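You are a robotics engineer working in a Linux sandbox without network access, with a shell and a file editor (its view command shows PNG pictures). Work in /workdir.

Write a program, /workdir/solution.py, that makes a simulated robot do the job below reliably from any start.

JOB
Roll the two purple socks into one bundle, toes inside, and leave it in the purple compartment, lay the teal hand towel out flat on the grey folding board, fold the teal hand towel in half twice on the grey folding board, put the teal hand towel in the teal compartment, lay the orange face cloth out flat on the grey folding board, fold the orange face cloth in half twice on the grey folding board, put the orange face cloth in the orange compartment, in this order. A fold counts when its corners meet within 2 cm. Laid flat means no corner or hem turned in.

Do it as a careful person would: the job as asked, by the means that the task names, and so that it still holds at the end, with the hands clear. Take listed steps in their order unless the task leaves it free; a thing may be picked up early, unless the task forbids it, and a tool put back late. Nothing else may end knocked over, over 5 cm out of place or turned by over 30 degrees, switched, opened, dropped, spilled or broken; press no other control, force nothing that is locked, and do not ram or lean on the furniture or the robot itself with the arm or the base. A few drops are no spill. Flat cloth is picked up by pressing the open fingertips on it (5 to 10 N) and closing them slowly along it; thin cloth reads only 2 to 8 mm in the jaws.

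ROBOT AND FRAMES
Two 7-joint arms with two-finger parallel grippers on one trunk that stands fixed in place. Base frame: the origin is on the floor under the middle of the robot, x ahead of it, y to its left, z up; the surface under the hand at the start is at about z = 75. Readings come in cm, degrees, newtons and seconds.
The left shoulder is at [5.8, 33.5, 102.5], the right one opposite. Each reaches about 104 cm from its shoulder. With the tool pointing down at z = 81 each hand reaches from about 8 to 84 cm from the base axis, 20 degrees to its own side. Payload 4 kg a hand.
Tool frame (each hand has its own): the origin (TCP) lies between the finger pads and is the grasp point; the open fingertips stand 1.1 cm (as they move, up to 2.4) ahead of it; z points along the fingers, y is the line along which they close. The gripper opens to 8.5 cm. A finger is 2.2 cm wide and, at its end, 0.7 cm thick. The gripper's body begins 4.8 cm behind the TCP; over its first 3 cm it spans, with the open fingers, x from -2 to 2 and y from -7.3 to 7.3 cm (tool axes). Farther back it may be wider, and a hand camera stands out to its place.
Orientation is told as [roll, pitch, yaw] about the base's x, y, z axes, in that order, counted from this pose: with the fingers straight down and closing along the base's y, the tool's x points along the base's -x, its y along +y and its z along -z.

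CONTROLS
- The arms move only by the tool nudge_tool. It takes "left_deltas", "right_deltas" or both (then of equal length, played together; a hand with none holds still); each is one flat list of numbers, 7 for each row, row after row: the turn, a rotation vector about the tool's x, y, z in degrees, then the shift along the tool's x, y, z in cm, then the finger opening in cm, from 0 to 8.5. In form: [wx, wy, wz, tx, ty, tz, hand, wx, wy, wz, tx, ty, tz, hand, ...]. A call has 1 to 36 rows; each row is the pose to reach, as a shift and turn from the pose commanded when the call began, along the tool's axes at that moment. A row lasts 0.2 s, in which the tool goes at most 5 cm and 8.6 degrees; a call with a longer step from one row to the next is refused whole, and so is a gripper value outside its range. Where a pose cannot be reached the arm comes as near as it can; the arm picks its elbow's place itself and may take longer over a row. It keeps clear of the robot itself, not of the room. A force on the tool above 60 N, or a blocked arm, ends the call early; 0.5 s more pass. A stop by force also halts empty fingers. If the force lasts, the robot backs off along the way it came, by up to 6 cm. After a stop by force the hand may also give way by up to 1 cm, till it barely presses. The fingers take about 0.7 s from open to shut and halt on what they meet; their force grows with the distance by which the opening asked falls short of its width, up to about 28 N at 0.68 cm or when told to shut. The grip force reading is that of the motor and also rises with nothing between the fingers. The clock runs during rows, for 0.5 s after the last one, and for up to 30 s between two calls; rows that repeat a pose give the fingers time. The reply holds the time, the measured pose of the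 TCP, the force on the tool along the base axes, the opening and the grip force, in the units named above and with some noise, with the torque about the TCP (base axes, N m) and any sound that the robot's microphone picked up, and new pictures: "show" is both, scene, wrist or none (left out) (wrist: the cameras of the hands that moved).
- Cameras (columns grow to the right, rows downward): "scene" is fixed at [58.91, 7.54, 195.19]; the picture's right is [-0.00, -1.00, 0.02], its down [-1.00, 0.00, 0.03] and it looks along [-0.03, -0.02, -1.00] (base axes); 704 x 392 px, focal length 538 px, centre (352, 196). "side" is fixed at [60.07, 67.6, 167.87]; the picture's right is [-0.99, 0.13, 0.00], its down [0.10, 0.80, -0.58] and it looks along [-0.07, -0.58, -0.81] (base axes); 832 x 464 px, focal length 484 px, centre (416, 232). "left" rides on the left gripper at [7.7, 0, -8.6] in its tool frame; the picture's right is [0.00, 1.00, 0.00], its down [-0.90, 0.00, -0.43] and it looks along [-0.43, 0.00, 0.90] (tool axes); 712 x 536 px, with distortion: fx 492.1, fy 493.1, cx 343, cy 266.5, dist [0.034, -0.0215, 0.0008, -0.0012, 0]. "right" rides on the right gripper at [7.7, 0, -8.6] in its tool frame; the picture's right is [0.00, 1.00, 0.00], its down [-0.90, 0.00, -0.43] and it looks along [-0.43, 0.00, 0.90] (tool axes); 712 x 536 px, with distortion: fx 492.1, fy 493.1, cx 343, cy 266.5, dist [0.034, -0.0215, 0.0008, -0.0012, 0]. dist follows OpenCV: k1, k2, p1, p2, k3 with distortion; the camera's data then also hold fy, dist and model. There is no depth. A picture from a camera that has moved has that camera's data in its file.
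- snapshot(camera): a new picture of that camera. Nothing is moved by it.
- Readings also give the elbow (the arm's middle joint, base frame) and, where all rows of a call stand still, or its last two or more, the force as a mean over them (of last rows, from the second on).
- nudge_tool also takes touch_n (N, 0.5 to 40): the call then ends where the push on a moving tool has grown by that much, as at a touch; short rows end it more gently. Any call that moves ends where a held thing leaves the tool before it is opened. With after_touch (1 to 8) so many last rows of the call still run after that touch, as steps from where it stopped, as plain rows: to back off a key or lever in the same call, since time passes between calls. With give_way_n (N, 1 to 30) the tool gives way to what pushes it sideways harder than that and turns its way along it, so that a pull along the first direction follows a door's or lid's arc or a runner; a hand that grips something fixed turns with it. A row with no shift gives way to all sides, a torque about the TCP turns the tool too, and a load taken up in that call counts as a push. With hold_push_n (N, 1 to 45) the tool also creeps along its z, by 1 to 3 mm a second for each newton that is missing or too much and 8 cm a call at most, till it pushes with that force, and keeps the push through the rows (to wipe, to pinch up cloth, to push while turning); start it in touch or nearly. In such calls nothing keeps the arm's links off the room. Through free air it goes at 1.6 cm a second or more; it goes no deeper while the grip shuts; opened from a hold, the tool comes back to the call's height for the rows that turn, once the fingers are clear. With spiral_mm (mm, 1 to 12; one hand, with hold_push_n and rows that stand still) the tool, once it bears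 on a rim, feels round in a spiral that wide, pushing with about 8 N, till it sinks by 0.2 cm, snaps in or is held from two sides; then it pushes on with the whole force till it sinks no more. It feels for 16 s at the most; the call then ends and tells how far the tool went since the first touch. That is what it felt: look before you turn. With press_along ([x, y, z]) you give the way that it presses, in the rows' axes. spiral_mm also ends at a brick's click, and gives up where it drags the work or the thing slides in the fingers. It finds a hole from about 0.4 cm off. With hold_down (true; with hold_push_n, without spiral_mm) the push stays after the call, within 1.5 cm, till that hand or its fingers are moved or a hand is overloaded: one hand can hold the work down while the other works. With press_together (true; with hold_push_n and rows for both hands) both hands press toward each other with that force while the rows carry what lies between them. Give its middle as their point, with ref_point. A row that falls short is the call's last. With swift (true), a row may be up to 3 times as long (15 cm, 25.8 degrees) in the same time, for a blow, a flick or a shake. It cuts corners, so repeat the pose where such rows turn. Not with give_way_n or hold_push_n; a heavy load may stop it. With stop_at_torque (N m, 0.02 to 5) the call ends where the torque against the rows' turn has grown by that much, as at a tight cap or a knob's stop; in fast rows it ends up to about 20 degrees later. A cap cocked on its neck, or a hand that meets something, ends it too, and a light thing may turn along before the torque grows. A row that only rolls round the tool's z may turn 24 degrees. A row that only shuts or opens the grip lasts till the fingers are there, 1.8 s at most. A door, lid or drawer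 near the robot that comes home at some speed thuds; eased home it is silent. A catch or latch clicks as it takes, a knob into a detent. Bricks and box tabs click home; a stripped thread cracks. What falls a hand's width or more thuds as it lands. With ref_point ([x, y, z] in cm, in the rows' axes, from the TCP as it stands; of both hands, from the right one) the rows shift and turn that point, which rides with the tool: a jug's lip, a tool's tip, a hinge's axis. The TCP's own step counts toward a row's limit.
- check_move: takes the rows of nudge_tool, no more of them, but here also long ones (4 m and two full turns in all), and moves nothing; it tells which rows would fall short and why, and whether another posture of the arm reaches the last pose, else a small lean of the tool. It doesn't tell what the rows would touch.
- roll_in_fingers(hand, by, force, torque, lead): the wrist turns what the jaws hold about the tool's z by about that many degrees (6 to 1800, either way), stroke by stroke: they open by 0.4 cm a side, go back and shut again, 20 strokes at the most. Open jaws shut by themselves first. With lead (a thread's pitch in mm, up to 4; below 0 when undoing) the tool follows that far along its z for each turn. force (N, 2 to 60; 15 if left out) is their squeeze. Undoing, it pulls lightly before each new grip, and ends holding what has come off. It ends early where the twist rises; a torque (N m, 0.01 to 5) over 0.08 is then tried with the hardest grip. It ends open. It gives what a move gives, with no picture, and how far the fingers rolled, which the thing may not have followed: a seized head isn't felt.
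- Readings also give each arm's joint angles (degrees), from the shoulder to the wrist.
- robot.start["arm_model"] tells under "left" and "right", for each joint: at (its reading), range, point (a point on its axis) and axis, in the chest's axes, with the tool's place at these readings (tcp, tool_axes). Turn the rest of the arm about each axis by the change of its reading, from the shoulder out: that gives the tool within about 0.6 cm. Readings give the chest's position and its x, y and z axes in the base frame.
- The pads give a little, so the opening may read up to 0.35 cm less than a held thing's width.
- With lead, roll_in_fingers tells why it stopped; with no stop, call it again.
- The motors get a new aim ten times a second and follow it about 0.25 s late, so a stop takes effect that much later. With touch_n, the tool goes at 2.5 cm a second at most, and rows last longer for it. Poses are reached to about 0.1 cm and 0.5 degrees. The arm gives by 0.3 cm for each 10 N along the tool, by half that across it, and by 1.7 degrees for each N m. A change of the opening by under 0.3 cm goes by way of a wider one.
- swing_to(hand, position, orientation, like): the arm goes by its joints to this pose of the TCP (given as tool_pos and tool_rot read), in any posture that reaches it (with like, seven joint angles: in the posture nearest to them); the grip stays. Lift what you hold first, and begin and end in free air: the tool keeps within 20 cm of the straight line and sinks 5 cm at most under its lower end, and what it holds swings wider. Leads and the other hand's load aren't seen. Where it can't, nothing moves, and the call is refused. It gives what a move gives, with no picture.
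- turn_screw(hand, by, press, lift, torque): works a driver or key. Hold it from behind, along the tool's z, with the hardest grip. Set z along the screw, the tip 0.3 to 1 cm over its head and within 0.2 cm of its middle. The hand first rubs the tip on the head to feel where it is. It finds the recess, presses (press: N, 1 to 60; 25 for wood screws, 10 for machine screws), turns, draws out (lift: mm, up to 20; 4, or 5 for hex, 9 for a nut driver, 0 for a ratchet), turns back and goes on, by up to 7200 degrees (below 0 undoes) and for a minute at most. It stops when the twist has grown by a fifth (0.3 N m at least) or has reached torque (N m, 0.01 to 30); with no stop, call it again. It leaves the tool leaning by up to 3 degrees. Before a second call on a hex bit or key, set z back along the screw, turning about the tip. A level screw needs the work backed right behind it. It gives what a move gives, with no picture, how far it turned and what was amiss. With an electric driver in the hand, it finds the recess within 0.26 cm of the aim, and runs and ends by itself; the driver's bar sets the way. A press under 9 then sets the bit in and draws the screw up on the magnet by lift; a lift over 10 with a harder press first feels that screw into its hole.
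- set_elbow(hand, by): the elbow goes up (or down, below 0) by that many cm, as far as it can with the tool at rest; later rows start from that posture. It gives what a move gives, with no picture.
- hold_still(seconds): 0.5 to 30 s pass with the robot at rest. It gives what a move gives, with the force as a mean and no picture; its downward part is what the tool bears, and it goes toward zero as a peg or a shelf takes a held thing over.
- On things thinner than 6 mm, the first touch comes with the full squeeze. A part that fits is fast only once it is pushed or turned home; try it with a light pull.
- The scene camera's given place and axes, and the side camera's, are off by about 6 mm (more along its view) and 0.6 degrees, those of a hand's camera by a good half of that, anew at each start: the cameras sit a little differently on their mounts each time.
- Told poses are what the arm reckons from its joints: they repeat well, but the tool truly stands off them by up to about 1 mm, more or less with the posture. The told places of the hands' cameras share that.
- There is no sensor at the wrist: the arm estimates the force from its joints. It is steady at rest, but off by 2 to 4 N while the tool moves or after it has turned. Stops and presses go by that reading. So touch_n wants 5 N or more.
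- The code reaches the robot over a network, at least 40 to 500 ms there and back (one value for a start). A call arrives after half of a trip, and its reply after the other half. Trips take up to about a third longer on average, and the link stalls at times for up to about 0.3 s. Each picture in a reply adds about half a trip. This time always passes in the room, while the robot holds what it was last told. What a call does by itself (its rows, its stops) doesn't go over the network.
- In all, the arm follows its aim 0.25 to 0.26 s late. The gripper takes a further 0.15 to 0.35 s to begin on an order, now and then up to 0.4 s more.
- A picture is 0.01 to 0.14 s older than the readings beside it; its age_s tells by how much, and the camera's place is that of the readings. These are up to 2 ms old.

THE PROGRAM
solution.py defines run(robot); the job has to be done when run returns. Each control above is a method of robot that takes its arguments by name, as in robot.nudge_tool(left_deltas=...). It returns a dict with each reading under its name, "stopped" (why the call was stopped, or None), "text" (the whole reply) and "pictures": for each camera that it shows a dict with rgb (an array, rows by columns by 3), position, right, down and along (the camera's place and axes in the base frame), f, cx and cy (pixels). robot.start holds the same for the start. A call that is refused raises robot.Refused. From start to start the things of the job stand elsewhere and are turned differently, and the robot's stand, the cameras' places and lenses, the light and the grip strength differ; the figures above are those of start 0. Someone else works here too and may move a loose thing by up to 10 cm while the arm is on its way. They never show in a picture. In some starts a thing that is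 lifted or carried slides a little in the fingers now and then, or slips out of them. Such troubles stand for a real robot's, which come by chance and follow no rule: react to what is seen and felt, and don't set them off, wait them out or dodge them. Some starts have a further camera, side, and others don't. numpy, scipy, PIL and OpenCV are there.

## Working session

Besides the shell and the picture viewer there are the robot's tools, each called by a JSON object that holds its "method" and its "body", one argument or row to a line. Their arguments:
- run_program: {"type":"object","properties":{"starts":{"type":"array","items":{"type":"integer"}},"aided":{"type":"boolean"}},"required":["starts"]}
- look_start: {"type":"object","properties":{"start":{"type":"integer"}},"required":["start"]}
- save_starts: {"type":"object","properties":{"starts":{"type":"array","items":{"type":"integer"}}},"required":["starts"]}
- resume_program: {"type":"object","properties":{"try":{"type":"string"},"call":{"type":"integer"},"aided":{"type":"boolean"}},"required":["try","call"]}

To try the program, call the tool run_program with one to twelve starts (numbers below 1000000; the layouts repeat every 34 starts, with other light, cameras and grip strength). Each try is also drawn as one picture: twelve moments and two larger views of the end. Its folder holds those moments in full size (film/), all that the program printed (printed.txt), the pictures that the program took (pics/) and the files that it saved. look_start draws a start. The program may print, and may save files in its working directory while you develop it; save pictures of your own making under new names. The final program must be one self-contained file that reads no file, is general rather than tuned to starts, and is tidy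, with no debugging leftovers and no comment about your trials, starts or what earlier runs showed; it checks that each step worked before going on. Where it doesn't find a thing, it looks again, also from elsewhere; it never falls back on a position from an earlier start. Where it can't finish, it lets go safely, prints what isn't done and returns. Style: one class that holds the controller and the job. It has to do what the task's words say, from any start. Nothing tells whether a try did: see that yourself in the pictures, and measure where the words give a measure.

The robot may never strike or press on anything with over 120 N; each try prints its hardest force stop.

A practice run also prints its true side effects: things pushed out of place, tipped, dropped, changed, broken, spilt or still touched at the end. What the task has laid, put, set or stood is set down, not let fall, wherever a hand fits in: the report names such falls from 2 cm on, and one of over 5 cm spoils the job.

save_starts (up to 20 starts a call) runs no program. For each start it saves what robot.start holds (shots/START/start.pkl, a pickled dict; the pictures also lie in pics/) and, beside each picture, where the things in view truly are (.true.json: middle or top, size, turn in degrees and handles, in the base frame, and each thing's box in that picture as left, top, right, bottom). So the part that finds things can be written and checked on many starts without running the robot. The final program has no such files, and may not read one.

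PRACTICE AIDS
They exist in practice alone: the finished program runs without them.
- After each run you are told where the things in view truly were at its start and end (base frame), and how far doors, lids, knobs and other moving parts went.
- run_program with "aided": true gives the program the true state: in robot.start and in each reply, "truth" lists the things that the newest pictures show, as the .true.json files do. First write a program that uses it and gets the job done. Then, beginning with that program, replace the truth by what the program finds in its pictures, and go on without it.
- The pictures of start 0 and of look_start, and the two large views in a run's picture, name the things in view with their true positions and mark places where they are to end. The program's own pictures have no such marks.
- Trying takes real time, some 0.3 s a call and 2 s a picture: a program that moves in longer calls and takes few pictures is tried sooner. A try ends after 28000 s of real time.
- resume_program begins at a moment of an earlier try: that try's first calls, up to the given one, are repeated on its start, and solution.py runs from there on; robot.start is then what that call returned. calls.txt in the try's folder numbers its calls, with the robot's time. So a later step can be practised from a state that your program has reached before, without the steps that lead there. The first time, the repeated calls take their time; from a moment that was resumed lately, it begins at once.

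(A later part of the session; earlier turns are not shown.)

```bash
cd /workdir/dev; cat e_cloth.py d_socks.py
```

```text
    # Laying a cloth flat

    def cloth(self, colour):
        """The mask of the cloth where it lies on the board, or None."""
        parts = blobs(self.coloured(colour) & AT_BOARD, 40)
        return parts[0] if parts else None

    def corners(self, colour, mask):
        """The pointed places of an outline, each with the chance that it is one of the cloth's own corners.

        An own corner is square, lies far out, has plain cloth behind it and no deep shadow beside it, as a fold has.
        """
        rim, found = outline(mask), []
        creases = GRID[morph(mask, cv2.MORPH_ERODE, 0.5) & (self.crease > 0.3)]
        unseen = GRID[morph(mask, cv2.MORPH_DILATE, 0.3) & ~(self.seen & AT_BOARD)]
        tangent, light = np.roll(rim, -4, 0) - np.roll(rim, 4, 0), ndimage.gaussian_filter(self.plan.mean(-1), 0.7)
        outward = np.cross(tangent / (np.linalg.norm(tangent, axis=1)[:, None] + 1e-9), UP)
        shade = light[cell(rim + 0.2 * outward)] - light[cell(rim + 0.9 * outward)]
        ahead, behind = np.roll(rim, -18, 0) - rim, np.roll(rim, 18, 0) - rim
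        angles = np.degrees(np.arctan2(np.cross(ahead, behind)[:, 2], (ahead * behind).sum(1))) % 360
        middle = GRID[mask].mean(0)
        for i in np.flatnonzero((angles == ndimage.minimum_filter1d(angles, 31, mode='wrap')) & (angles < 140)):
            around, beside = np.roll(rim, -i, 0) - rim[i], np.roll(shade, -i)
            edges = [unit(around[s * 28] - around[s * 6]) for s in (1, -1)]
            spread, point = (abs(wrap(heading(a) - heading(b))) for a, b in (edges, around[[5, -5]]))
            plain = np.sort(np.r_[np.linalg.norm(creases - rim[i], axis=1), [6.0] * 9])[8]
            cut = (np.linalg.norm(unseen - rim[i], axis=1) < 1.5).any()
            odds = (0.86 + 0.56 * min(plain, 3.5) + 5.5 * length(rim[i] - middle) / np.hypot(*CLOTH_SIZE[colour]) - 1.3 * cut
                    - 0.011 * abs(spread - 86) - 0.035 * point - 1.8 * (np.median(beside[12:42]) + np.median(beside[-42:-12])))
            found.append({'index': i, 'place': rim[i], 'inward': unit(edges[0] + edges[1]), 'plain': plain, 'held': False,
                          'hems': [heading(around[s * 50] - around[s * 6]) for s in (1, -1)], 'merit': 1 / (1 + np.exp(-odds))})
        return found

    def fetch(self, colour):
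        """Lift the cloth out of the tray, or from where it lies, and trail it onto the board."""
        for attempt in range(5):
            place = self.find_heap(colour)
            if place is None:
                continue
            hand = self.nearer_hand(place)
            self.look_at(hand, place + vec(0, 6 * SIDE[hand], 0), 0.5, 34)
            shown = self.coloured(colour)
            parts = [m for m in blobs(shown, 40) if length(GRID[m].mean(0) - place) < 15]
            if not parts:
                continue
            points = GRID[morph(parts[0], cv2.MORPH_ERODE, 2.6 + 0.5 * attempt)]
            if not len(points):
                continue
            spot = points[np.argmax(points @ way(heading(-at(np.sign(points.mean(0)), 0))))]
            if self.pinch({hand: (at(spot, FLOOR + 0.6), attitude(90 * SIDE[hand]), 4.0, 0 * UP)}, (colour, shown)):
                self.trail(hand, colour)
                return
            self.let_go([hand])
        raise GaveUp(f'the {colour} cloth could not be picked up')

    def find_heap(self, colour):
        """Roughly where a cloth lies away from the board and the compartments."""
        sorter = np.mean(list(self.bins.values()), (0, 1))
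        elsewhere = np.linalg.norm(GRID - sorter, axis=-1) > 27
        hand = self.nearer_hand(-sorter)
        self.look_at(hand, vec(0, 41 * SIDE[hand], 0), 0.5, 40)
        parts = blobs(self.coloured(colour) & elsewhere, 40)
        return GRID[parts[0]].mean(0) if parts else None

    def trail(self, hand, colour):
        """Let the cloth hang from one hand, then lay it across the board, low end first."""
        other = HANDS[hand == 'left']
        self.travel({other: self.park(other)})
        hang, side = np.hypot(*CLOTH_SIZE[colour]) - 4, SIDE[hand]
        axes, start = attitude(90 * side, 20, -90 * side), self.tip(hand)
        end = min(hang / 2 - 1, 17.0)
        path = [at(start, max(start[2], 18)), vec(-2, start[1], hang), vec(-2, (end - hang + 5) * side, hang + 1)]
        laying = [vec(-2, (end - hang + 7) * side, hang - 6), vec(-2, (end - 6) * side, 7), vec(-2, end * side, 1.2)]
        self.move({hand: [self.fit(hand, p, axes) for p in path] + [(), ()] + [self.fit(hand, p, axes) for p in laying]})
        self.last_held, self.missed = [self.tip(hand)], []
        self.let_go([hand], 4.0)

    def misses(self, place):
        return sum(length(place - p) < 4 for p in self.missed)

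    def pick_pair(self, colour, mask):
        """Two corners by which to hang the cloth, at best the ends of a long edge; and whether that edge lies free."""
        rim, (long, short) = outline(mask), CLOTH_SIZE[colour]
        corners = [c for c in self.corners(colour, mask) if -MAT[0] - 3 < c['place'][0] < MAT[0] + 1]
        nearly_flat = area(mask) > 0.78 * long * short
        for place in self.last_held if corners and not nearly_flat else []:
            corner = min(corners, key=lambda c: length(c['place'] - place) - 3 * c['merit'])
            corner['held'] |= length(corner['place'] - place) < 7
        curtain = len(self.last_held) == 2
        diagonal = curtain and length(self.last_held[0] - self.last_held[1]) > long - 2
        best = (-np.inf, None)
        for one in corners:
            for other in corners:
                chord = other['place'] - one['place']
                span, along = length(chord), unit(chord)
                arc = np.roll(rim, -one['index'], 0)[:(other['index'] - one['index']) % len(rim)]
                if length(chord + 4.2 * (other['inward'] - one['inward'])) < 14 or 2 * len(arc) > len(rim):
                    continue
                misfit, held = abs(0.1 * len(arc) - long), one['held'] + other['held']
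                edge = misfit < 4 and np.abs(np.cross(arc - one['place'], along)[:, 2]).max() < 4.5
                score = (0, 0.6 * diagonal, -4)[held] - 0.14 * min(misfit, 15) - 2.5 * np.clip(span - long - nearly_flat, 0, 2)
                score += 2.3 * curtain * along[1] ** 2 - 0.9 * (long > short + 5 and abs(span - short) < 2.5)
                for corner, course in ((one, heading(chord)), (other, heading(-chord))):
                    score += 3 * corner['merit'] - 0.03 * min([45] + [abs(wrap(hem - course)) for hem in corner['hems']])
                    score -= 1.5 * self.misses(corner['place']) + 0.25 * nearly_flat * max(4.5 - corner['plain'], 0)
                if score > best[0]:
                    best = score, (one, other, edge)
        return best[1]

    def edge_grip(self, point, inward, yaw, depth, cant, sideways=None):
        """A grip with one finger off the cloth's edge at point and the other on the cloth."""
        spare = 0.9
        axes = tilt(heading(inward), cant) @ attitude(yaw, 0 if sideways is None else 12, 0 if sideways is None else heading(sideways))
        return at(point + (depth - spare) / 2 * inward, 0.25), axes, depth + spare, (depth + spare) / 2 * inward

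    def spread(self, colour, one, other, edge):
        """Hang the cloth taut between both hands and lay it down like a curtain."""
        long, short = CLOTH_SIZE[colour]
        inward = heading(other['place'] - one['place']) + 90
        held = dict(zip(HANDS, sorted((one, other), key=lambda c: -c['place'][1])))
        line, grips = heading(held['left']['place'] - held['right']['place']), {}
        for h, corner in held.items():
            yaw, along, misses = line - 90 + 90 * SIDE[h], line + 90 + 90 * SIDE[h], self.misses(corner['place'])
            bend = min((wrap(hem - along) for hem in corner['hems']), key=abs)
            if edge and corner['merit'] > 0.6 and corner['plain'] > 3.5 and abs(bend) < 30 and not misses:
                grips[h] = self.edge_grip(corner['place'] + 1.6 * way(along + bend), way(inward + bend), yaw + bend, 2.4, 4, way(along + bend))
            else:
                spot = corner['place'] + (4.2 + 0.7 * misses) * corner['inward']
                grips[h] = at(spot, 0.6), attitude(yaw, 12, along), min(4.8 + 1.5 * misses, 8), 0 * UP
        gap = length(grips['left'][0] - grips['right'][0])
        for h, (tip, axes, width, shift) in grips.items():
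            grips[h] = tip, tilt(line + 90 + 90 * SIDE[h], np.clip(3 * (20 - gap), 0, 18)) @ axes, width, shift

        def carry(*stations, **options):
            return self.move({h: [self.fit(h, centre + SIDE[h] * span / 2 * way(line),
                                           attitude(line - 90 + 90 * SIDE[h], np.clip(72 - 3 * span, 12, 30), line + 90 + 90 * SIDE[h]))
                                  for centre, line, span in stations] + [()] for h in HANDS}, **options)

        if self.pinch(grips, (colour, self.coloured(colour))):
            self.move({h: [(self.pos(h) + 3 * UP,), (), ()] for h in HANDS}, step=1.5)
        if not all(map(self.holds, HANDS)):
            self.missed += [held[h]['place'] for h in HANDS if not self.holds(h)]
            self.move({h: [(self.pos(h) - np.clip(self.tip(h)[2] - 1.5, 0, 2.5) * self.holds(h) * UP,)] for h in HANDS})
            self.let_go(HANDS, 4.5)
            return
        centre, span = (self.tip('left') + self.tip('right')) / 2, max(length(self.tip('left') - self.tip('right')) - 2, 14)
        hang, v = short - 1.5 if edge else short + 5, np.clip(self.local(60, 0, 0)[1], long / 2 - 19.5, 19.5 - long / 2) * 0.7
        high = vec(4, v, hang + 6)
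        carry((at(centre, 9), line, span), ((at(centre, 9) + high) / 2, (line + 90) / 2, span), (high, 90, span))
        most = long - 2.5 if edge else np.hypot(long, short) - 5
        if all(map(self.holds, HANDS)) and most > span:
            self.move({h: [(self.pos(h) + vec(0, SIDE[h] * (most - span) / 2, 0),)] for h in HANDS}, step=0.4, touch_n=5, retries=0)
        span = length(self.tip('left') - self.tip('right'))
        self.note('span', span)
        for h in HANDS:
            if self.holds(h) and not all(map(self.holds, HANDS)):
                self.trail(h, colour)
                return
        end = -12.5 if edge else -11.0
        profile = ((11.5, hang + 5), (11.5, hang), (-2.5, 9.5), (end + 2, 2.6), (end, 0.7))
        carry(*[(vec(u, v, z), 90, min(span - 1, 36)) for u, z in profile], step=3)
        self.last_held, self.missed = [vec(end, v + SIDE[h] * span / 2, 0) for h in HANDS], []
        self.let_go(HANDS, 3.6, vec(-1.8, 0, 0))

    def lies_flat(self, colour, mask):
        """Whether the cloth shows whole with sharp corners, square to the board, long side across, and all on the board."""
        long, short = CLOTH_SIZE[colour]
        corners, rim = box(mask), outline(mask)
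        sides = np.linalg.norm(corners - np.roll(corners, -1, 0), axis=1)
        blunt = []
        for corner in corners:
            around = np.roll(rim, -np.argmin(np.linalg.norm(rim - corner, axis=1)), 0) - corner
            blunt.append(abs(wrap(heading(around[22]) - heading(around[-22]))))
        self.note('sides', sides, area(mask), np.array(blunt), corners[:, :2].ravel())
        return (area(mask) > 0.955 * long * short and np.abs(sides - (long, short, long, short)).max() < 1.4 and max(blunt) < 112
                and abs(wrap(heading(corners[0] - corners[1]) - 90)) < 12 and corners[:, 0].max() < 15
                and (np.abs(corners[:, :2]) < np.add(MAT, 0.6)).all())

    def flatten(self, colour):
        """Spread the cloth until it lies flat; gives its corners."""
        for _ in range(30):
            self.look(0.5)
            mask = self.cloth(colour)
            if mask is None:
                self.fetch(colour)
            elif self.lies_flat(colour, mask):
                self.last_held, self.missed = [], []
                return box(mask)
            else:
                pair = self.pick_pair(colour, mask)
                if pair is None or len(self.missed) > 3:
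                    self.shake_out(colour, mask)
                else:
                    self.spread(colour, *pair)
        raise GaveUp(f'the {colour} cloth could not be laid flat')

    def shake_out(self, colour, mask):
        """Lift the cloth by one corner and trail it anew."""
        corner = max(self.corners(colour, mask), key=lambda c: c['merit'] - 0.4 * self.misses(c['place']) - 0.1 * max(c['place'][0] - 13, 0))
        misses = self.misses(corner['place'])
        spot = corner['place'] + (4.2 + 0.7 * misses) * corner['inward']
        hand = self.nearer_hand(spot, 0 * UP)
        other = HANDS[hand == 'left']
        self.travel({other: self.park(other)})
        if self.pinch({hand: (at(spot, 0.6), attitude(90 * SIDE[hand]), min(4.8 + 1.5 * misses, 8), 0 * UP)}):
            self.trail(hand, colour)
        else:
            self.missed.append(corner['place'])
            self.let_go([hand], 4.5)

    # Socks

    @staticmethod
    def sock_ends(mask):
        """The toe and the cuff of a sock: for each the middle of the end and the direction into the sock."""
        points, ends = GRID[mask][::3], []
        end = points.mean(0)
        for _ in range(2):
            end = points[np.argmax(np.linalg.norm(points - end, axis=1))]
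            near = points[np.linalg.norm(points - end, axis=1) < 17]
            inward = unit(near.mean(0) - end)
            for _ in range(5):
                depth = (near - end) @ inward
                first, second = (near[np.abs(depth - k) < 1.5].mean(0) for k in (6, 12))
                inward = unit(second - first)
            depth = (near - first) @ inward
            ends.append((np.sum(depth < depth.min() + 2), first + depth.min() * inward, inward))
        return [end[1:] for end in sorted(ends, key=lambda end: end[0])]

    def stack_socks(self):
        """Lay the farther sock on the nearer one; gives the toe end and the heading of the foot."""
        for _ in range(5):
            self.look(0.3)
            purple = self.coloured('purple')
            socks = blobs(purple & AT_BOARD, 120)
            if not socks:
                continue
            if len(socks) == 1:
                toe, _ = self.sock_ends(socks[0])
                return toe[0], heading(toe[1])
            lower, upper = sorted(socks[:2], key=lambda mask: U[mask].mean())
            carry = GRID[lower].mean(0) - GRID[upper].mean(0)
            moves = []
            for source, goal, depth in zip(self.sock_ends(upper), self.sock_ends(lower), (5.5, 2.5)):
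                aside = 2.6 * np.sign(np.cross(source[1], carry)[2])
                places = [end + depth * inward + aside * np.cross(UP, inward) for end, inward in (source, goal)]
                moves.append((*places, heading(source[1]), wrap(heading(goal[1]) - heading(source[1]))))
            moves = dict(zip(HANDS, sorted(moves, key=lambda m: -m[0][1])))
            grips = {h: (at(source, 0.3), attitude(self.wrist_yaw(h, along + 90, 180)), 2.5, 0 * UP)
                     for h, (source, _, along, _) in moves.items()}
            if self.pinch(grips, ('purple', purple)):
                paths = {}
                for h, (_, goal, _, twist) in moves.items():
                    axes = turn(UP, twist) @ grips[h][1]
                    paths[h] = [(self.pos(h) + 4 * UP,), self.fit(h, at(goal, 4.2), axes), self.fit(h, at(goal, 1.0), axes)]
                self.move(paths, step=2.5)
            self.let_go(HANDS)
        raise GaveUp('the socks could not be laid on each other')

    def roll_socks(self, rear, course):
        """Turn the toe end over and over toward the cuffs; gives the bundle's place and the heading of the last turn."""
        hand = 'left' if way(course)[1] > 0 else 'right'
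        anchor, turns = vec(np.clip(self.local(56, 0, 0)[0], -9, -4), -6 * SIDE[hand], 0), 0
        for _ in range(14):
            def square(course, lean=0.0):
                return attitude(course + 90 * SIDE[hand], lean, course + 180)

            view = at(rear + 4 * way(course) + 1.5 * way(course + 90 * SIDE[hand]), 15)
            self.travel({h: (*self.fit(h, view, square(course)), OPEN) if h == hand else self.park(h) for h in HANDS}, show='wrist')
            self.need_pictures([hand])
            self.chart([hand], 0.8)
            socks = blobs(self.coloured('purple') & AT_BOARD, 20)
            if not socks:
                self.look(0.8)
                socks = blobs(self.coloured('purple') & AT_BOARD, 20)
                if not socks:
                    break
            points, ahead, across = GRID[socks[0]], way(course), way(course + 90)
            near = points[np.linalg.norm(points - rear, axis=1) < 6 + max(6, np.linalg.norm(points - rear, axis=1).min())] - rear
            depth = near @ ahead
            rear = rear + np.percentile(depth, 1) * ahead + (near[depth < np.percentile(depth, 1) + 3] @ across).mean() * across
            reach, width = 4.5 + 0.5 * turns, min(4.5 + 0.4 * turns, 7.5)
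            hinge = rear + reach * ahead
            onward = (np.abs(np.linalg.norm(points - hinge, axis=1) - 7) < 1) & ((points - hinge) @ ahead > 2)
            if np.percentile((points - rear) @ ahead, 99) < reach + 4:
                return points.mean(0), course
            bend = np.clip(wrap(heading(points[onward].mean(0) - hinge) - course), -25, 25) if onward.sum() > 100 else 0.0
            if not self.pinch({hand: (rear + (width / 2 - 1) * ahead, square(course), width, 0 * UP)}, push=6):
                self.let_go([hand])
                continue
            back = -np.clip((hinge - anchor) @ ahead, 0, reach) * ahead if abs(course) < 80 else 0 * UP
            held, hinge, onto = self.tip(hand) + back, hinge + back, way(course + bend)
            self.move({hand: [(self.pos(hand) + back + 1.2 * UP,),
                              self.fit(hand, at(0.6 * held + 0.4 * hinge, 0.6 * reach), square(course)),
                              self.fit(hand, at(hinge + 0.5 * onto, reach - 0.5), square(course + bend / 2, 8)),
                              self.fit(hand, at(hinge + (reach - 2) * onto, 0.5 + 0.3 * turns), square(course + bend, 15)), ()]}, step=2)
            self.let_go([hand], self.state[hand + '_opening'] + 2, 0.25 * UP, 3 * onto)
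            rear, course, turns = hinge, course + bend, turns + 1
        raise GaveUp('the socks could not be rolled up')

    def stow_socks(self, place, course):
        """Carry the bundle to its compartment and set it down on its loose end."""
        goal = self.bins['purple'].mean(0)
        for _ in range(4):
            hand = self.nearer_hand(place, goal)
            self.look_at(hand, place, 2.0, 32)
            purple = self.coloured('purple')
            parts = blobs(purple & AT_BOARD, 20)
            if not parts:
                continue
            place = GRID[parts[0]].mean(0)
            yaw = self.wrist_yaw(hand, course + 90, 180)
            if not self.pinch({hand: (at(place, 0.3), attitude(yaw), OPEN, 0 * UP)}, push=5):
                self.let_go([hand], OPEN)
                continue
            twist = wrap(90 - course, 0, 180)
            axes, trail = attitude(yaw + twist), way(course + twist)
            self.move({hand: [(self.pos(hand) + 8 * UP,), self.fit(hand, at(goal + 4 * trail, 8), axes),
                              self.fit(hand, at(goal + 2.5 * trail, 3.5), axes), self.fit(hand, at(goal, FLOOR + 0.4), axes), ()]}, step=3)
            self.let_go([hand], 7.0)
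            self.look_at(hand, goal + vec(0, 4 * SIDE[hand], 0), 0.5, 30)
            return
        raise GaveUp('the sock bundle could not be put in its compartment')
```

```bash
cd /workdir/dev; cat dev.py e8.py ana3.py ana4.py fake.py t_fake.py mont.py crop2.py sheet2.py; head -c 1500 ../runs/011_start40/data.jsonl 2>/dev/null; ls .. 
```

```text
import time, json, traceback
NAMES = {'teal': 'teal hand towel', 'orange': 'orange face cloth', 'purple': 'purple sock'}
class Dev(Job):
    def __init__(s, robot):
        s.t0 = time.time(); s.f = open('log.txt', 'w'); s.j = open('data.jsonl', 'w'); s.k = 0; s.n = 0; s.tr = {}; s.what = 'purple'; s.fresh = False; s.stage = ''
        super().__init__(robot)
        s.keep(robot.start)
    def keep(s, r):
        new = {}
        for t in r.get('truth') or []:
            new.setdefault(t['name'] + ('T' if 'top' in t else ''), []).append(t)
        s.tr.update(new)
    def L(s, p): return (np.array(p, float) - s.origin) @ s.axes
    def true(s): return [dict(c=np.round(s.L(t['own_corners']), 2).tolist(), open=t['lies_open'], top=round(t['top_z'] - s.origin[2], 2)) for t in s.tr.get(NAMES[s.what], [])]
    def log(s, *a):
        with np.printoptions(precision=1, suppress=True, linewidth=250):
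            print('[%5.1f %4d #%d]' % (s.state['clock'], time.time() - s.t0, s.n), *a, file=s.f, flush=True)
    def record(s, tag, **kw):
        T = s.true(); print(json.dumps(dict(tag=tag, stage=s.stage, what=s.what, k=s.k, n=s.n, true=T, P=getattr(s, 'P', None), **kw), default=lambda x: np.asarray(x).tolist()), file=s.j, flush=True)
        for t in T: s.log('TRUE', tag, 'd%d' % s.k, np.round(t['c'], 1).tolist(), 'open', t['open'], 'top %.1f' % t['top'])
    def note(s, tag, *a):
        s.log('NOTE', tag, *a)
        if tag == 'first' and s.true(): c = np.array(s.true()[0]['c'])[s.order]; s.log('F1ERR', (c[3] - c[0])[:2], (c[2] - c[1])[:2], 'true', c[[0, 3, 1, 2], :2].ravel())
        if tag == 'second' and s.true(): c = np.array(s.true()[0]['c'])[s.order][[1, 2, 3, 0]]; s.log('F2ERR', (c[1:] - c[0])[:, :2].ravel(), 'spread %.2f' % spreadof(c), 'true', c[:, :2].ravel())
        if tag in ('put', 'pinched', 'hanging'):
            for c, p in s.state['pictures'].items(): s.save(s.stage + tag + '_' + c, p['rgb'])
            s.record(tag, tips={h: s.tip(h) for h in HANDS}, opening={h: s.state[h + '_opening'] for h in HANDS})
    def call(s, name, **args):
        r = super().call(name, **args); s.n += 1; s.keep(r)
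        hs = [h for h in HANDS if h + '_deltas' in args or args.get('hand') == h]
        o = [' .', name[:5], ','.join(k for k in args if not k.endswith('deltas'))]
        for h in hs:
            o += [len(args.get(h + '_deltas', [])) // 7, h[0], s.pos(h), 'F', np.round(r[h + '_force']).astype(int), 'o%.2f' % r[h + '_opening'], 'j', ','.join('%d' % j for j in r[h + '_joint angles'])]
        s.log(*o)
        for l in r['text'].split('\n'):
            if l and not l.startswith(('stops so far', 'left_', 'right_', 'clock', 'chest', 'left joints', 'right joints', 'taken')): s.log('   !', l[:170])
        return r
    def save(s, tag, rgb, ext='jpg'):
        s.k += 1; cv2.imwrite('d%03d_%s.%s' % (s.k, tag, ext), np.ascontiguousarray(rgb[:, :, ::-1]))
    def save_plan(s, tag, v=0):
        s.ks = int(np.clip((64 - v - 27) / CELL, 0, 1280 - 540)); cv2.imwrite('c%03d.png' % (s.k + 1), np.clip(s.crease * 100, 0, 255).astype('u1')[:, s.ks:s.ks + 540])
        j = int(np.clip((64 - v - 27) / CELL, 0, 1280 - 540))
        s.save(s.stage + tag, (np.clip(np.exp(s.plan) * 128, 1, 255) * s.seen[..., None]).astype('u1')[:, j:j + 540], 'png'); s.record(tag, col=j)
    def look(s, *a, **k): super().look(*a, **k); s.save_plan('look')
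    def look_at(s, hand, target, *a, **k): super().look_at(hand, target, *a, **k); s.save_plan('at', target[1])
    def moved(s, *a):
        m = super().moved(*a)
        if m: s.log('MOVED'); s.save_plan('moved', s.tip(a[0][0])[1])
        return m
    def pinch(s, *a, **k):
        ok = super().pinch(*a, **k)
        if not ok:
            s.log('PINCH FAILED')
            for c, p in s.state['pictures'].items(): s.save('failed_' + c, p['rgb'])
        return ok
    def pick_pair(s, colour, mask):
        p = super().pick_pair(colour, mask)
        if p: s.log('pair', p[0]['place'][:2], '%.2f' % p[0]['merit'], p[0]['held'], p[1]['place'][:2], '%.2f' % p[1]['merit'], p[1]['held'], p[2]); s.record('pair', pair=[p[0]['place'], p[1]['place']], edge=p[2], held=s.last_held, missed=s.missed)
        return p
    def survey(s):
        super().survey()
        b = s.tr.get('grey folding boardT', [None])[0]
        s.log('SURVEY score %.2f' % s.spot_score, 'fit', np.round(s.fitted.x, 2).tolist(), 'rms %.3f' % np.sqrt(np.mean(s.fitted.fun[12:] ** 2)), len(s.fitted.fun))
        if b: s.log('BOARD ERR', np.round(s.L(b['top']), 2).tolist(), round(wrap(b['yaw'] + 90 - heading(s.axes[:, 0])), 2))
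    def find_sorter(s):
        super().find_sorter()
        for c, k in s.bins.items(): s.log('BIN', c, k.mean(0)[:2], k[:, :2].ravel())
    def clear(s):
        s.pinch({'left': (vec(0, 10, .3), attitude(0), 5.5, 0 * UP), 'right': (vec(7, -10, .3), attitude(0), 5.5, 0 * UP)})
        s.move({'left': [(vec(-4, 14, 30), attitude(20, 10, 0)), (vec(-4, 66, 30), attitude(60, 20, 45)), (None, None, 5), (), ()], 'right': [(vec(-6, -18, 26), attitude(0, 10, 0)), (vec(-12, -70, 26), attitude(-30)), (None, None, 5), (), ()]})
def true_corners(s): return np.array(s.true()[0]['c'])
def spreadof(c): return np.linalg.norm(c[:, None, :2] - c[None, :, :2], axis=-1).max()
def draw(rng):
    c = lambda *a: a[rng.integers(len(a))]
    d = c(3.0, 3.6)
    return dict(lead=c(.5, 1.0), second=dict(depth=d, cant=8, short=round(d - c(1.4, 2.0), 1), aside=c(2.2, 3.5, 5.5)), push=c(2, 3), spot=c(2, 3),
                stow=dict(depth=c(2.4, 3.2), width=8.5, push=5, open=c(5.5, 4)), accept=4)
class Full(Dev):
    def stack_socks(s): s.stage = 'stack'; return super().stack_socks()
    def roll_socks(s, *a): s.stage = 'roll'; return super().roll_socks(*a)
    def stow_socks(s, *a): s.stage = 'sstow'; return super().stow_socks(*a)
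    def put_cloth_away(s, colour): s.what = colour; s.log('CLOTH', colour); super().put_cloth_away(colour); s.log('DONE', colour)
    def fetch(s, colour): s.stage = 'fetch'; super().fetch(colour); s.stage = 'flat'
    def flatten(s, colour):
        s.stage = 'flat'; s.P = draw(s.rng); K = super().flatten(colour); s.log('FLAT', colour, 'P', s.P)
        if s.true(): c0 = true_corners(s); s.order = [int(np.argmin(np.linalg.norm(c0 - k, axis=1))) for k in K]
        return K
    def fold_first(s, *a): s.stage = 'f1'; return super().fold_first(*a)
    def fold_second(s, *a): s.stage = 'f2'; return super().fold_second(*a)
    def stroke(s, strokes, z): s.record('stroke', strokes=strokes); s.log('STROKE', {h: np.round(x[1][:2], 1).tolist() for h, x in strokes.items()}); super().stroke(strokes, z)
    def stow_cloth(s, colour, stay):
        s.stage = 'stow'; ok = super().stow_cloth(colour, stay)
        if s.true(): c = true_corners(s)[s.order][[1, 2, 3, 0]]; s.log('STOWERR', ok, (c[1:] - c[0])[:, :2].ravel(), 'spread %.2f' % spreadof(c), 'at', c[0])
        return ok
    def call(s, name, **args):
        if s.state['clock'] > 1500: raise GaveUp('practice time limit')
        return super().call(name, **args)
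def run(robot):
    s = Full(robot); s.rng = np.random.default_rng(int(abs(robot.start['pictures']['scene']['position'][1]) * 100))
    try: s.run(); s.log('END')
    except Exception: s.log(traceback.format_exc())
import sys,json,glob,numpy as np
np.set_printoptions(precision=1,suppress=True,linewidth=220,sign=' ')
def episodes(runs):
    for d in sorted(sum([glob.glob('/workdir/runs/%s_start*'%r) for r in runs],[])):
        R=[r for r in map(json.loads,open(d+'/data.jsonl')) if len(r['true'])==1]
        for i,r in enumerate(R):
            if r['stage']=='f1' and R[i-1]['stage']=='flat':
                c=np.array(R[i-1]['true'][0]['c']); o=[np.argmax(c[:,:2]@w) for w in ((-1,-1),(1,-1),(1,1),(-1,1))]
                E=[R[i-1]]
                for x in R[i:]:
                    if x['stage'] in('flat','fetch'): break
                    E.append(x)
                for x in E: x['c']=np.array(x['true'][0]['c'])[o]
                yield d,E
def spread(c): return np.linalg.norm(c[:,None,:2]-c[None,:,:2],axis=-1).max()
f=lambda a:'('+','.join('%4.1f'%x for x in a)+')'
if __name__=='__main__':
  for d,E in episodes(sys.argv[2:]):
    P=E[0]['P']; name=d[-2:]+E[0]['what'][0]+'%03d'%E[0]['k']; T=[x for x in E if x['stage']==sys.argv[1]]
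    if not T: continue
    if sys.argv[1]=='f1':
        print(name,'open',E[0]['true'][0]['open'],'lead',P['lead'],'push',P['push'],' | '.join(('L'+f((x['c'][2]-x['c'][3])[:2])+' R'+f((x['c'][1]-x['c'][0])[:2])) if x['tag']=='look' else 'S '+' '.join(h[0]+f(v[1][:2]) for h,v in x['strokes'].items()) for x in T if x['tag'] in('look','stroke')))
    if sys.argv[1]=='f2':
        b=E[E.index(T[0])-1]['c']; g=[x for x in T if x['tag']=='pinched']; p=[x for x in T if x['tag']=='put']
        if not p: print(name,'no put'); continue
        print(name,*[P['second'][k] for k in('depth','short','aside')],'o%.1f'%g[-1]['opening']['left'],'L'+f((b[2]-b[3])[:2]),'R'+f((b[1]-b[0])[:2]),'p%d s%d'%(P['push'],P['spot']),' | '.join(''.join(f((x['c'][j]-b[0])[:2]) for j in range(4)) if x['tag']=='at' else 'S'+f(list(x['strokes'].values())[0][1][:2]) for x in T if x['tag'] in('at','stroke')))
    if sys.argv[1]=='stow':
        b=E[E.index(T[0])-1]['c']; g=[x for x in T if x['tag']=='pinched']; p=[x for x in T if x['tag']=='put']
        if not p: print(name,'no put'); continue
        print(name,P['stow']['depth'],P['stow']['open'],'o%.1f %.1f'%(g[-1]['opening']['right'],p[-1]['opening']['right']),'before',''.join(f((b[j]-np.array(g[-1]['tips']['right']))[:2]) for j in range(4)),'%.1f'%spread(b),'put %.1f'%spread(p[-1]['c']),'after',''.join(f((T[-1]['c'][j]-np.array(p[-1]['tips']['right']))[:2]) for j in range(4)),'%.1f'%spread(T[-1]['c']))
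from ana3 import *
rows=[]
for d,E in episodes(sys.argv[1:]):
    T=[x for x in E if x['stage']=='f1']; g=[x for x in T if x['tag']=='pinched']; p=[x for x in T if x['tag']=='put']; l=[x for x in T if x['tag']=='look']
    if not (g and p and l): continue
    g,p,l=g[0],p[0],l[0]; b=E[0]['c']
    for h,a,n in(('left',2,3),('right',1,0)):
        t0,t1=(np.array(x['tips'][h])*[1,1,0] for x in(g,p))
        rows.append((l['c'][a][0]-t1[0],d[-2:]+E[0]['what'][0]+'%03d'%E[0]['k']+h[0],'o%.2f %.2f'%(g['opening'][h],p['opening'][h]),'flat'+f(b[a]-t0),'pinched'+f(g['c'][a]-t0),'put'+f(p['c'][a]-t1),'end'+f(l['c'][a]-t1),'tip-base'+f((t1-b[n])[:2]),'base moved'+f((l['c'][n]-b[n])[:2])))
for r in sorted(rows): print(*r[1:])
"""kinematic stand-in for the robot, to catch coding errors before a real try"""
import sys,os; sys.path.insert(0,'/workdir/dev')
from truth import *
import cv2
from scipy.spatial.transform import Rotation as Rot
R0=np.diag([-1.,1,-1])
class Refused(Exception): pass
G=np.array([128,135,143.])
def col(a,b,l=0): return tuple(float(x) for x in np.clip((G+4)*np.exp([a+l,l,b+l])-4,0,255))
TEAL,ORANGE,PURPLE=col(-.42,-.05,-.08),col(.41,-.55,-.06),col(.21,.34,-.5)
def rect(u,v,a,b): return [(u-a/2,v-b/2),(u+a/2,v-b/2),(u+a/2,v+b/2),(u-a/2,v+b/2)]
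BASE=[(col(.21,-.37),rect(0,0,38,44)),(col(0,0),rect(0,0,36,42)),(col(-.57,-.06,-.2),rect(7.6,-40.3,16.6,30.8)),(col(.52,-.78),rect(-9.6,-33.1,16.6,16.3)),(col(.3,.45,-.6),rect(-9.6,-48.8,16.6,13.9))]
SOCK=np.array([(-17,-11.4),(-12,-13),(5,-1.6),(5,21),(-3.3,21),(-3.3,2.8),(-16.6,-6.2)])
class Fake:
    Refused=Refused
    def __init__(s,i):
        s.start=start(i); T=truth(i); s.start['truth']=[t for k,v in T.items() for t in (v.values() if k=='purple sock' else [v])]
        s.st={k:v for k,v in s.start.items() if k!='pictures'}; s.b=T['grey folding boardT']; s.polys=[]; s.hook=None; s.lean=[]
    def pic(s,h):
        if h not in('left','right'): return s.start['pictures'][h]
        R=Rot.from_euler('xyz',s.st[h+'_tool_rot'],degrees=True).as_matrix()@R0; c=dict(s.start['pictures'][h]); c['dist']=np.zeros(5)
        c['position']=np.array(s.st[h+'_tool_pos'])+R@[7.7,0,-8.6]; c['right']=R@[0,1,0]; c['down']=R@[-.9026,0,-.4305]; c['along']=R@[-.4305,0,.9026]
        T=np.full((800,1600,3),col(.28,-.38,-.4),'u1'); a=np.radians(s.b['yaw']+90); A=np.array([[np.cos(a),np.sin(a)],[-np.sin(a),np.cos(a)]])
        for k,P in BASE+s.polys: cv2.fillPoly(T,[np.round((np.array(P)[:,::-1]+(80,40))*10).astype('i4')],k)
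        x,y=np.meshgrid((np.arange(712)-c['cx'])/c['f'],(np.arange(536)-c['cy'])/c['fy']); d=x[...,None]*c['right']+y[...,None]*c['down']+c['along']
        p=c['position']+[.2,-.2,0]; t=(76.2-p[2])/np.minimum(d[...,2],-1e-3); P=((p+t[...,None]*d)[...,:2]-s.b['top'][:2])@A.T
        c['rgb']=cv2.remap(T,((P[...,1]+80)*10).astype('f4'),((P[...,0]+40)*10).astype('f4'),1); return c
    def joints(s,h):
        R=Rot.from_euler('xyz',s.st[h+'_tool_rot'],degrees=True).as_matrix()@R0; g=1 if h=='left' else -1
        y=(np.degrees(np.arctan2(R[1,1],R[0,1]))-90)*g; s.st[h+'_joint angles']=[0,30,-20,80,0,70,150-((y+30)%360-30)]
    def swing_to(s,hand,position,orientation,like):
        s.st[hand+'_tool_pos']=position; s.st[hand+'_tool_rot']=orientation; s.joints(hand); return dict(s.st,text='',pictures={})
    def nudge_tool(s,show=None,**a):
        hs=[h for h in('left','right') if h+'_deltas' in a]; stop=None
        assert len({len(a[h+'_deltas']) for h in hs})==1
        for h in hs:
            D=np.array(a[h+'_deltas']).reshape(-1,7); assert len(D)<=36 and np.isfinite(D).all()
            m=3 if a.get('swift') else 1; E=np.vstack([np.zeros(7),D]); Q=Rot.from_rotvec(E[:,:3],degrees=True)
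            assert np.linalg.norm(np.diff(E[:,3:6],axis=0),axis=1).max()<=5*m and np.degrees((Q[:-1].inv()*Q[1:]).magnitude()).max()<=8.6*m
            if 'touch_n' in a: D=D[:max(1,len(D)*4//10)]; Q=Q[:len(D)+1]; stop='stopped in row %d'%len(D)
            R=Rot.from_euler('xyz',s.st[h+'_tool_rot'],degrees=True).as_matrix()@R0
            s.st[h+'_tool_pos']=(np.array(s.st[h+'_tool_pos'])+R@D[-1,3:6]).tolist(); s.st[h+'_tool_rot']=Rot.from_matrix(R@Q[-1].as_matrix()@R0).as_euler('xyz',degrees=True).tolist(); s.st[h+'_opening']=max(D[-1,6],.4); s.joints(h)
        s.st['clock']+=len(D)*.2+.8
        return dict(s.st,text='',stopped=stop,pictures={h:s.pic(h) for h in (hs if show else [])})
    def snapshot(s,camera): return dict(s.st,text='',pictures={camera:s.pic(camera)})
import sys,os; sys.path.insert(0,'/workdir/dev'); sys.path.insert(0,'/workdir')
os.makedirs('/tmp/t',exist_ok=True); os.chdir('/tmp/t')
from fake import *; import solution as S
r=Fake(int(sys.argv[1])); TRAY=[(TEAL,rect(8,35,16,16)),(ORANGE,rect(-8,35,16,16))]; r.polys=TRAY+[(PURPLE,SOCK),(PURPLE,SOCK+(12.8,-6))]
s=S.Full(r); s.rng=np.random.default_rng(0)
def after(name,polys):
    f=getattr(s,name); polys=list(polys)
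    def g(*a,**k):
        x=f(*a,**k)
        if polys: r.polys=polys.pop(0)
        return x
    setattr(s,name,g)
seq=[TRAY+[(PURPLE,SOCK)],TRAY+[(PURPLE,rect(-8,-4,6,5))],TRAY]
seq+=[[TRAY[1],(TEAL,p)] for p in ([(-5,18),(-9,-10),(0,-19),(8,-12)],[(-15,-16),(-15,19),(10,19),(10,-18)],rect(-3,0,24.5,39.5),rect(-9,0,12.5,39.5),rect(-9,-10,12.5,20),rect(7,-42,12.5,20))]
seq+=[[(ORANGE,p)] for p in ([(-5,13),(-9,-10),(0,-12),(8,-5)],rect(-3,0,24.5,24.5),rect(-9,0,12.5,24.5),rect(-9,-6,12.5,12.5),rect(-9,-33,12.5,12.5))]
after('let_go',seq)
s.run(); print(s.state['clock'])
import sys,cv2,numpy as np,glob,os
def mont(files,out,cols=3,w=470):
    ims=[]
    for f in files:
        im=cv2.imread(f); h=int(w*0.753)
        s=min(w/im.shape[1],h/im.shape[0]); r=cv2.resize(im,None,fx=s,fy=s,interpolation=cv2.INTER_AREA)
        c=np.zeros((h,w,3),np.uint8); c[:r.shape[0],:r.shape[1]]=r[:h,:w]
        cv2.putText(c,os.path.basename(f)[:-4],(4,16),0,0.55,(0,255,255),2); ims.append(c)
    while len(ims)%cols: ims.append(ims[0]*0)
    cv2.imwrite(out,np.vstack([np.hstack(ims[i:i+cols]) for i in range(0,len(ims),cols)]),[cv2.IMWRITE_JPEG_QUALITY,90])
if __name__=='__main__':
    cols=int(sys.argv[1]); w=int(sys.argv[2])
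    mont(sys.argv[3:],'/workdir/pics/m.jpg',cols,w)
import sys,json,cv2,numpy as np,glob
# crop2.py RUN STAGE HALF SCALE COLS [max]
run,stage,half,sc,cols=sys.argv[1],sys.argv[2],int(sys.argv[3]),float(sys.argv[4]),int(sys.argv[5]); ims=[]
for d in sorted(glob.glob('../runs/%s_start*'%run)):
  for r in map(json.loads,open(d+'/data.jsonl')):
    if r['stage']!=stage or 'col' not in r or not r['true'] or r['tag']=='moved': continue
    k=r['k']; im=cv2.imread(glob.glob(d+'/d%03d_*'%k)[0]); c=np.array(r['true'][0]['c'])
    P=np.stack([(64-c[:,1])*10-r['col'],(24-c[:,0])*10],1); m=np.median(P,0)+[half*.35,-half*.35]
    M=np.array([[sc,0,sc*(half-m[0])],[0,sc,sc*(half-m[1])]]); o=cv2.warpAffine(im,M,(int(2*half*sc),)*2,flags=cv2.INTER_CUBIC)
    o=np.clip(o*1.4,0,255).astype('u1')
    for i,j in enumerate(np.argsort(c[:,2])): cv2.circle(o,tuple((M@[*P[j],1]).astype(int).tolist()),3,[(0,0,255),(0,255,0),(255,0,0),(255,0,255)][i],-1)
    cv2.putText(o,d.split('start')[-1]+':%d'%k,(2,14),0,.5,(0,255,255),1); ims.append(o)
ims=ims[:int(sys.argv[6])] if len(sys.argv)>6 else ims
while len(ims)%cols: ims.append(ims[0]*0)
cv2.imwrite('/workdir/pics/m.jpg',np.vstack([np.hstack(ims[i:i+cols]) for i in range(0,len(ims),cols)]),[1,92])
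"""sheet2.py WIDTH COLS dirs: flatten looks with the grips that followed"""
import sys,glob,cv2,numpy as np,json,re
w,cols=int(sys.argv[1]),int(sys.argv[2]); row=[]
for d in sys.argv[3:]:
    d,_,what=d.partition(':')
    R={r['k']:r for r in map(json.loads,open(d+'/data.jsonl')) if 'col' in r and r['stage']=='flat' and r['tag']=='look' and what in r['what']}
    L=open(d+'/log.txt').read().split('\n'); G={}; k=None
    for l in L:
        m=re.search(r'TRUE look d(\d+)',l)
        if m: k=int(m.group(1))
        if 'hold_push_n,show' in l and k not in G: G[k]=[([float(x) for x in b.split()],float(o)) for b,o in re.findall(r' [lr] \[([^\]]*)\] F \[[^\]]*\] o([\d.]+)',l)]
    for k,r in R.items():
        im=cv2.imread(glob.glob(d+'/d%03d_*'%k)[0]); px=lambda c:(int((64-c[1])*10-r['col']),int((24-c[0])*10))
        for t in r['true']:
            for i,c in enumerate(t['c']): cv2.circle(im,px(c),max(4,1100//w),[(0,0,255),(0,255,0),(255,0,0),(255,0,255)][i],-1)
        for p,o in G.get(k,[]): cv2.drawMarker(im,px(p),(0,255,255) if o>.09 else (0,0,0),cv2.MARKER_TILTED_CROSS,22,4)
        im=cv2.resize(im[30:490],(w,w*23//27),interpolation=cv2.INTER_AREA); cv2.putText(im,d.split('start')[-1]+':%d'%k,(2,12),0,.45,(0,255,255),1); row.append(im)
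while len(row)%cols: row.append(row[0]*0)
cv2.imwrite('/workdir/pics/m.jpg',np.vstack([np.hstack(row[i:i+cols]) for i in range(0,len(row),cols)]),[1,90])
{"tag": "at", "stage": "", "what": "purple", "k": 1, "n": 18, "true": [{"c": [[-16.93, -10.9, 0.6], [4.15, -1.16, 0.1], [5.11, 21.24, 0.2], [-2.99, 21.23, 0.5]], "open": 1.0, "top": 1.0}, {"c": [[-4.12, -16.87, 0.6], [16.96, -7.14, 0.1], [17.92, 15.26, 0.2], [9.82, 15.25, 0.5]], "open": 1.0, "top": 1.0}], "P": null, "col": 740}
{"tag": "at", "stage": "", "what": "purple", "k": 2, "n": 19, "true": [{"c": [[-16.93, -10.9, 0.6], [4.15, -1.16, 0.1], [5.11, 21.24, 0.2], [-2.99, 21.23, 0.5]], "open": 1.0, "top": 1.0}, {"c": [[-4.12, -16.87, 0.6], [16.96, -7.14, 0.1], [17.92, 15.26, 0.2], [9.82, 15.25, 0.5]], "open": 1.0, "top": 1.0}], "P": null, "col": 740}
{"tag": "look", "stage": "stack", "what": "purple", "k": 3, "n": 20, "true": [{"c": [[-16.93, -10.9, 0.6], [4.15, -1.16, 0.1], [5.11, 21.24, 0.2], [-2.99, 21.23, 0.5]], "open": 1.0, "top": 1.0}, {"c": [[-4.12, -16.87, 0.6], [16.96, -7.14, 0.1], [17.92, 15.26, 0.2], [9.82, 15.25, 0.5]], "open": 1.0, "top": 1.0}], "P": null, "col": 370}
{"tag": "look", "stage": "stack", "what": "purple", "k": 4, "n": 27, "true": [{"c": [[-17.03, -10.9, 0.4], [4.15, -1.16, 0.1], [5.11, 21.24, 0.2], [-3.09, 21.23, 0.2]], "open": 1.0, "top": 0.8}, {"c": [[-17.53, -9.3, 1.2], [1.25, -0.06, 0.8], [4.01, 21.14, 1.4], [-2.59, 21.33, 1.4]], "open": 0.96, "top": 2.5}], "P": null, "col": 370}
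{"tag": "at", "stage": "sstow", "what": "purple", "k": 5, "n": 65, "true": [{"c": [[-6.46, 3.22, 2.4], [-0.16, 8.23, 3.2], [1.44, 7.54, 0.2], [-6.57, 9.22, 0.1]], "ope__pycache__
dev
pics
runs
shots
solution.py
start0
```

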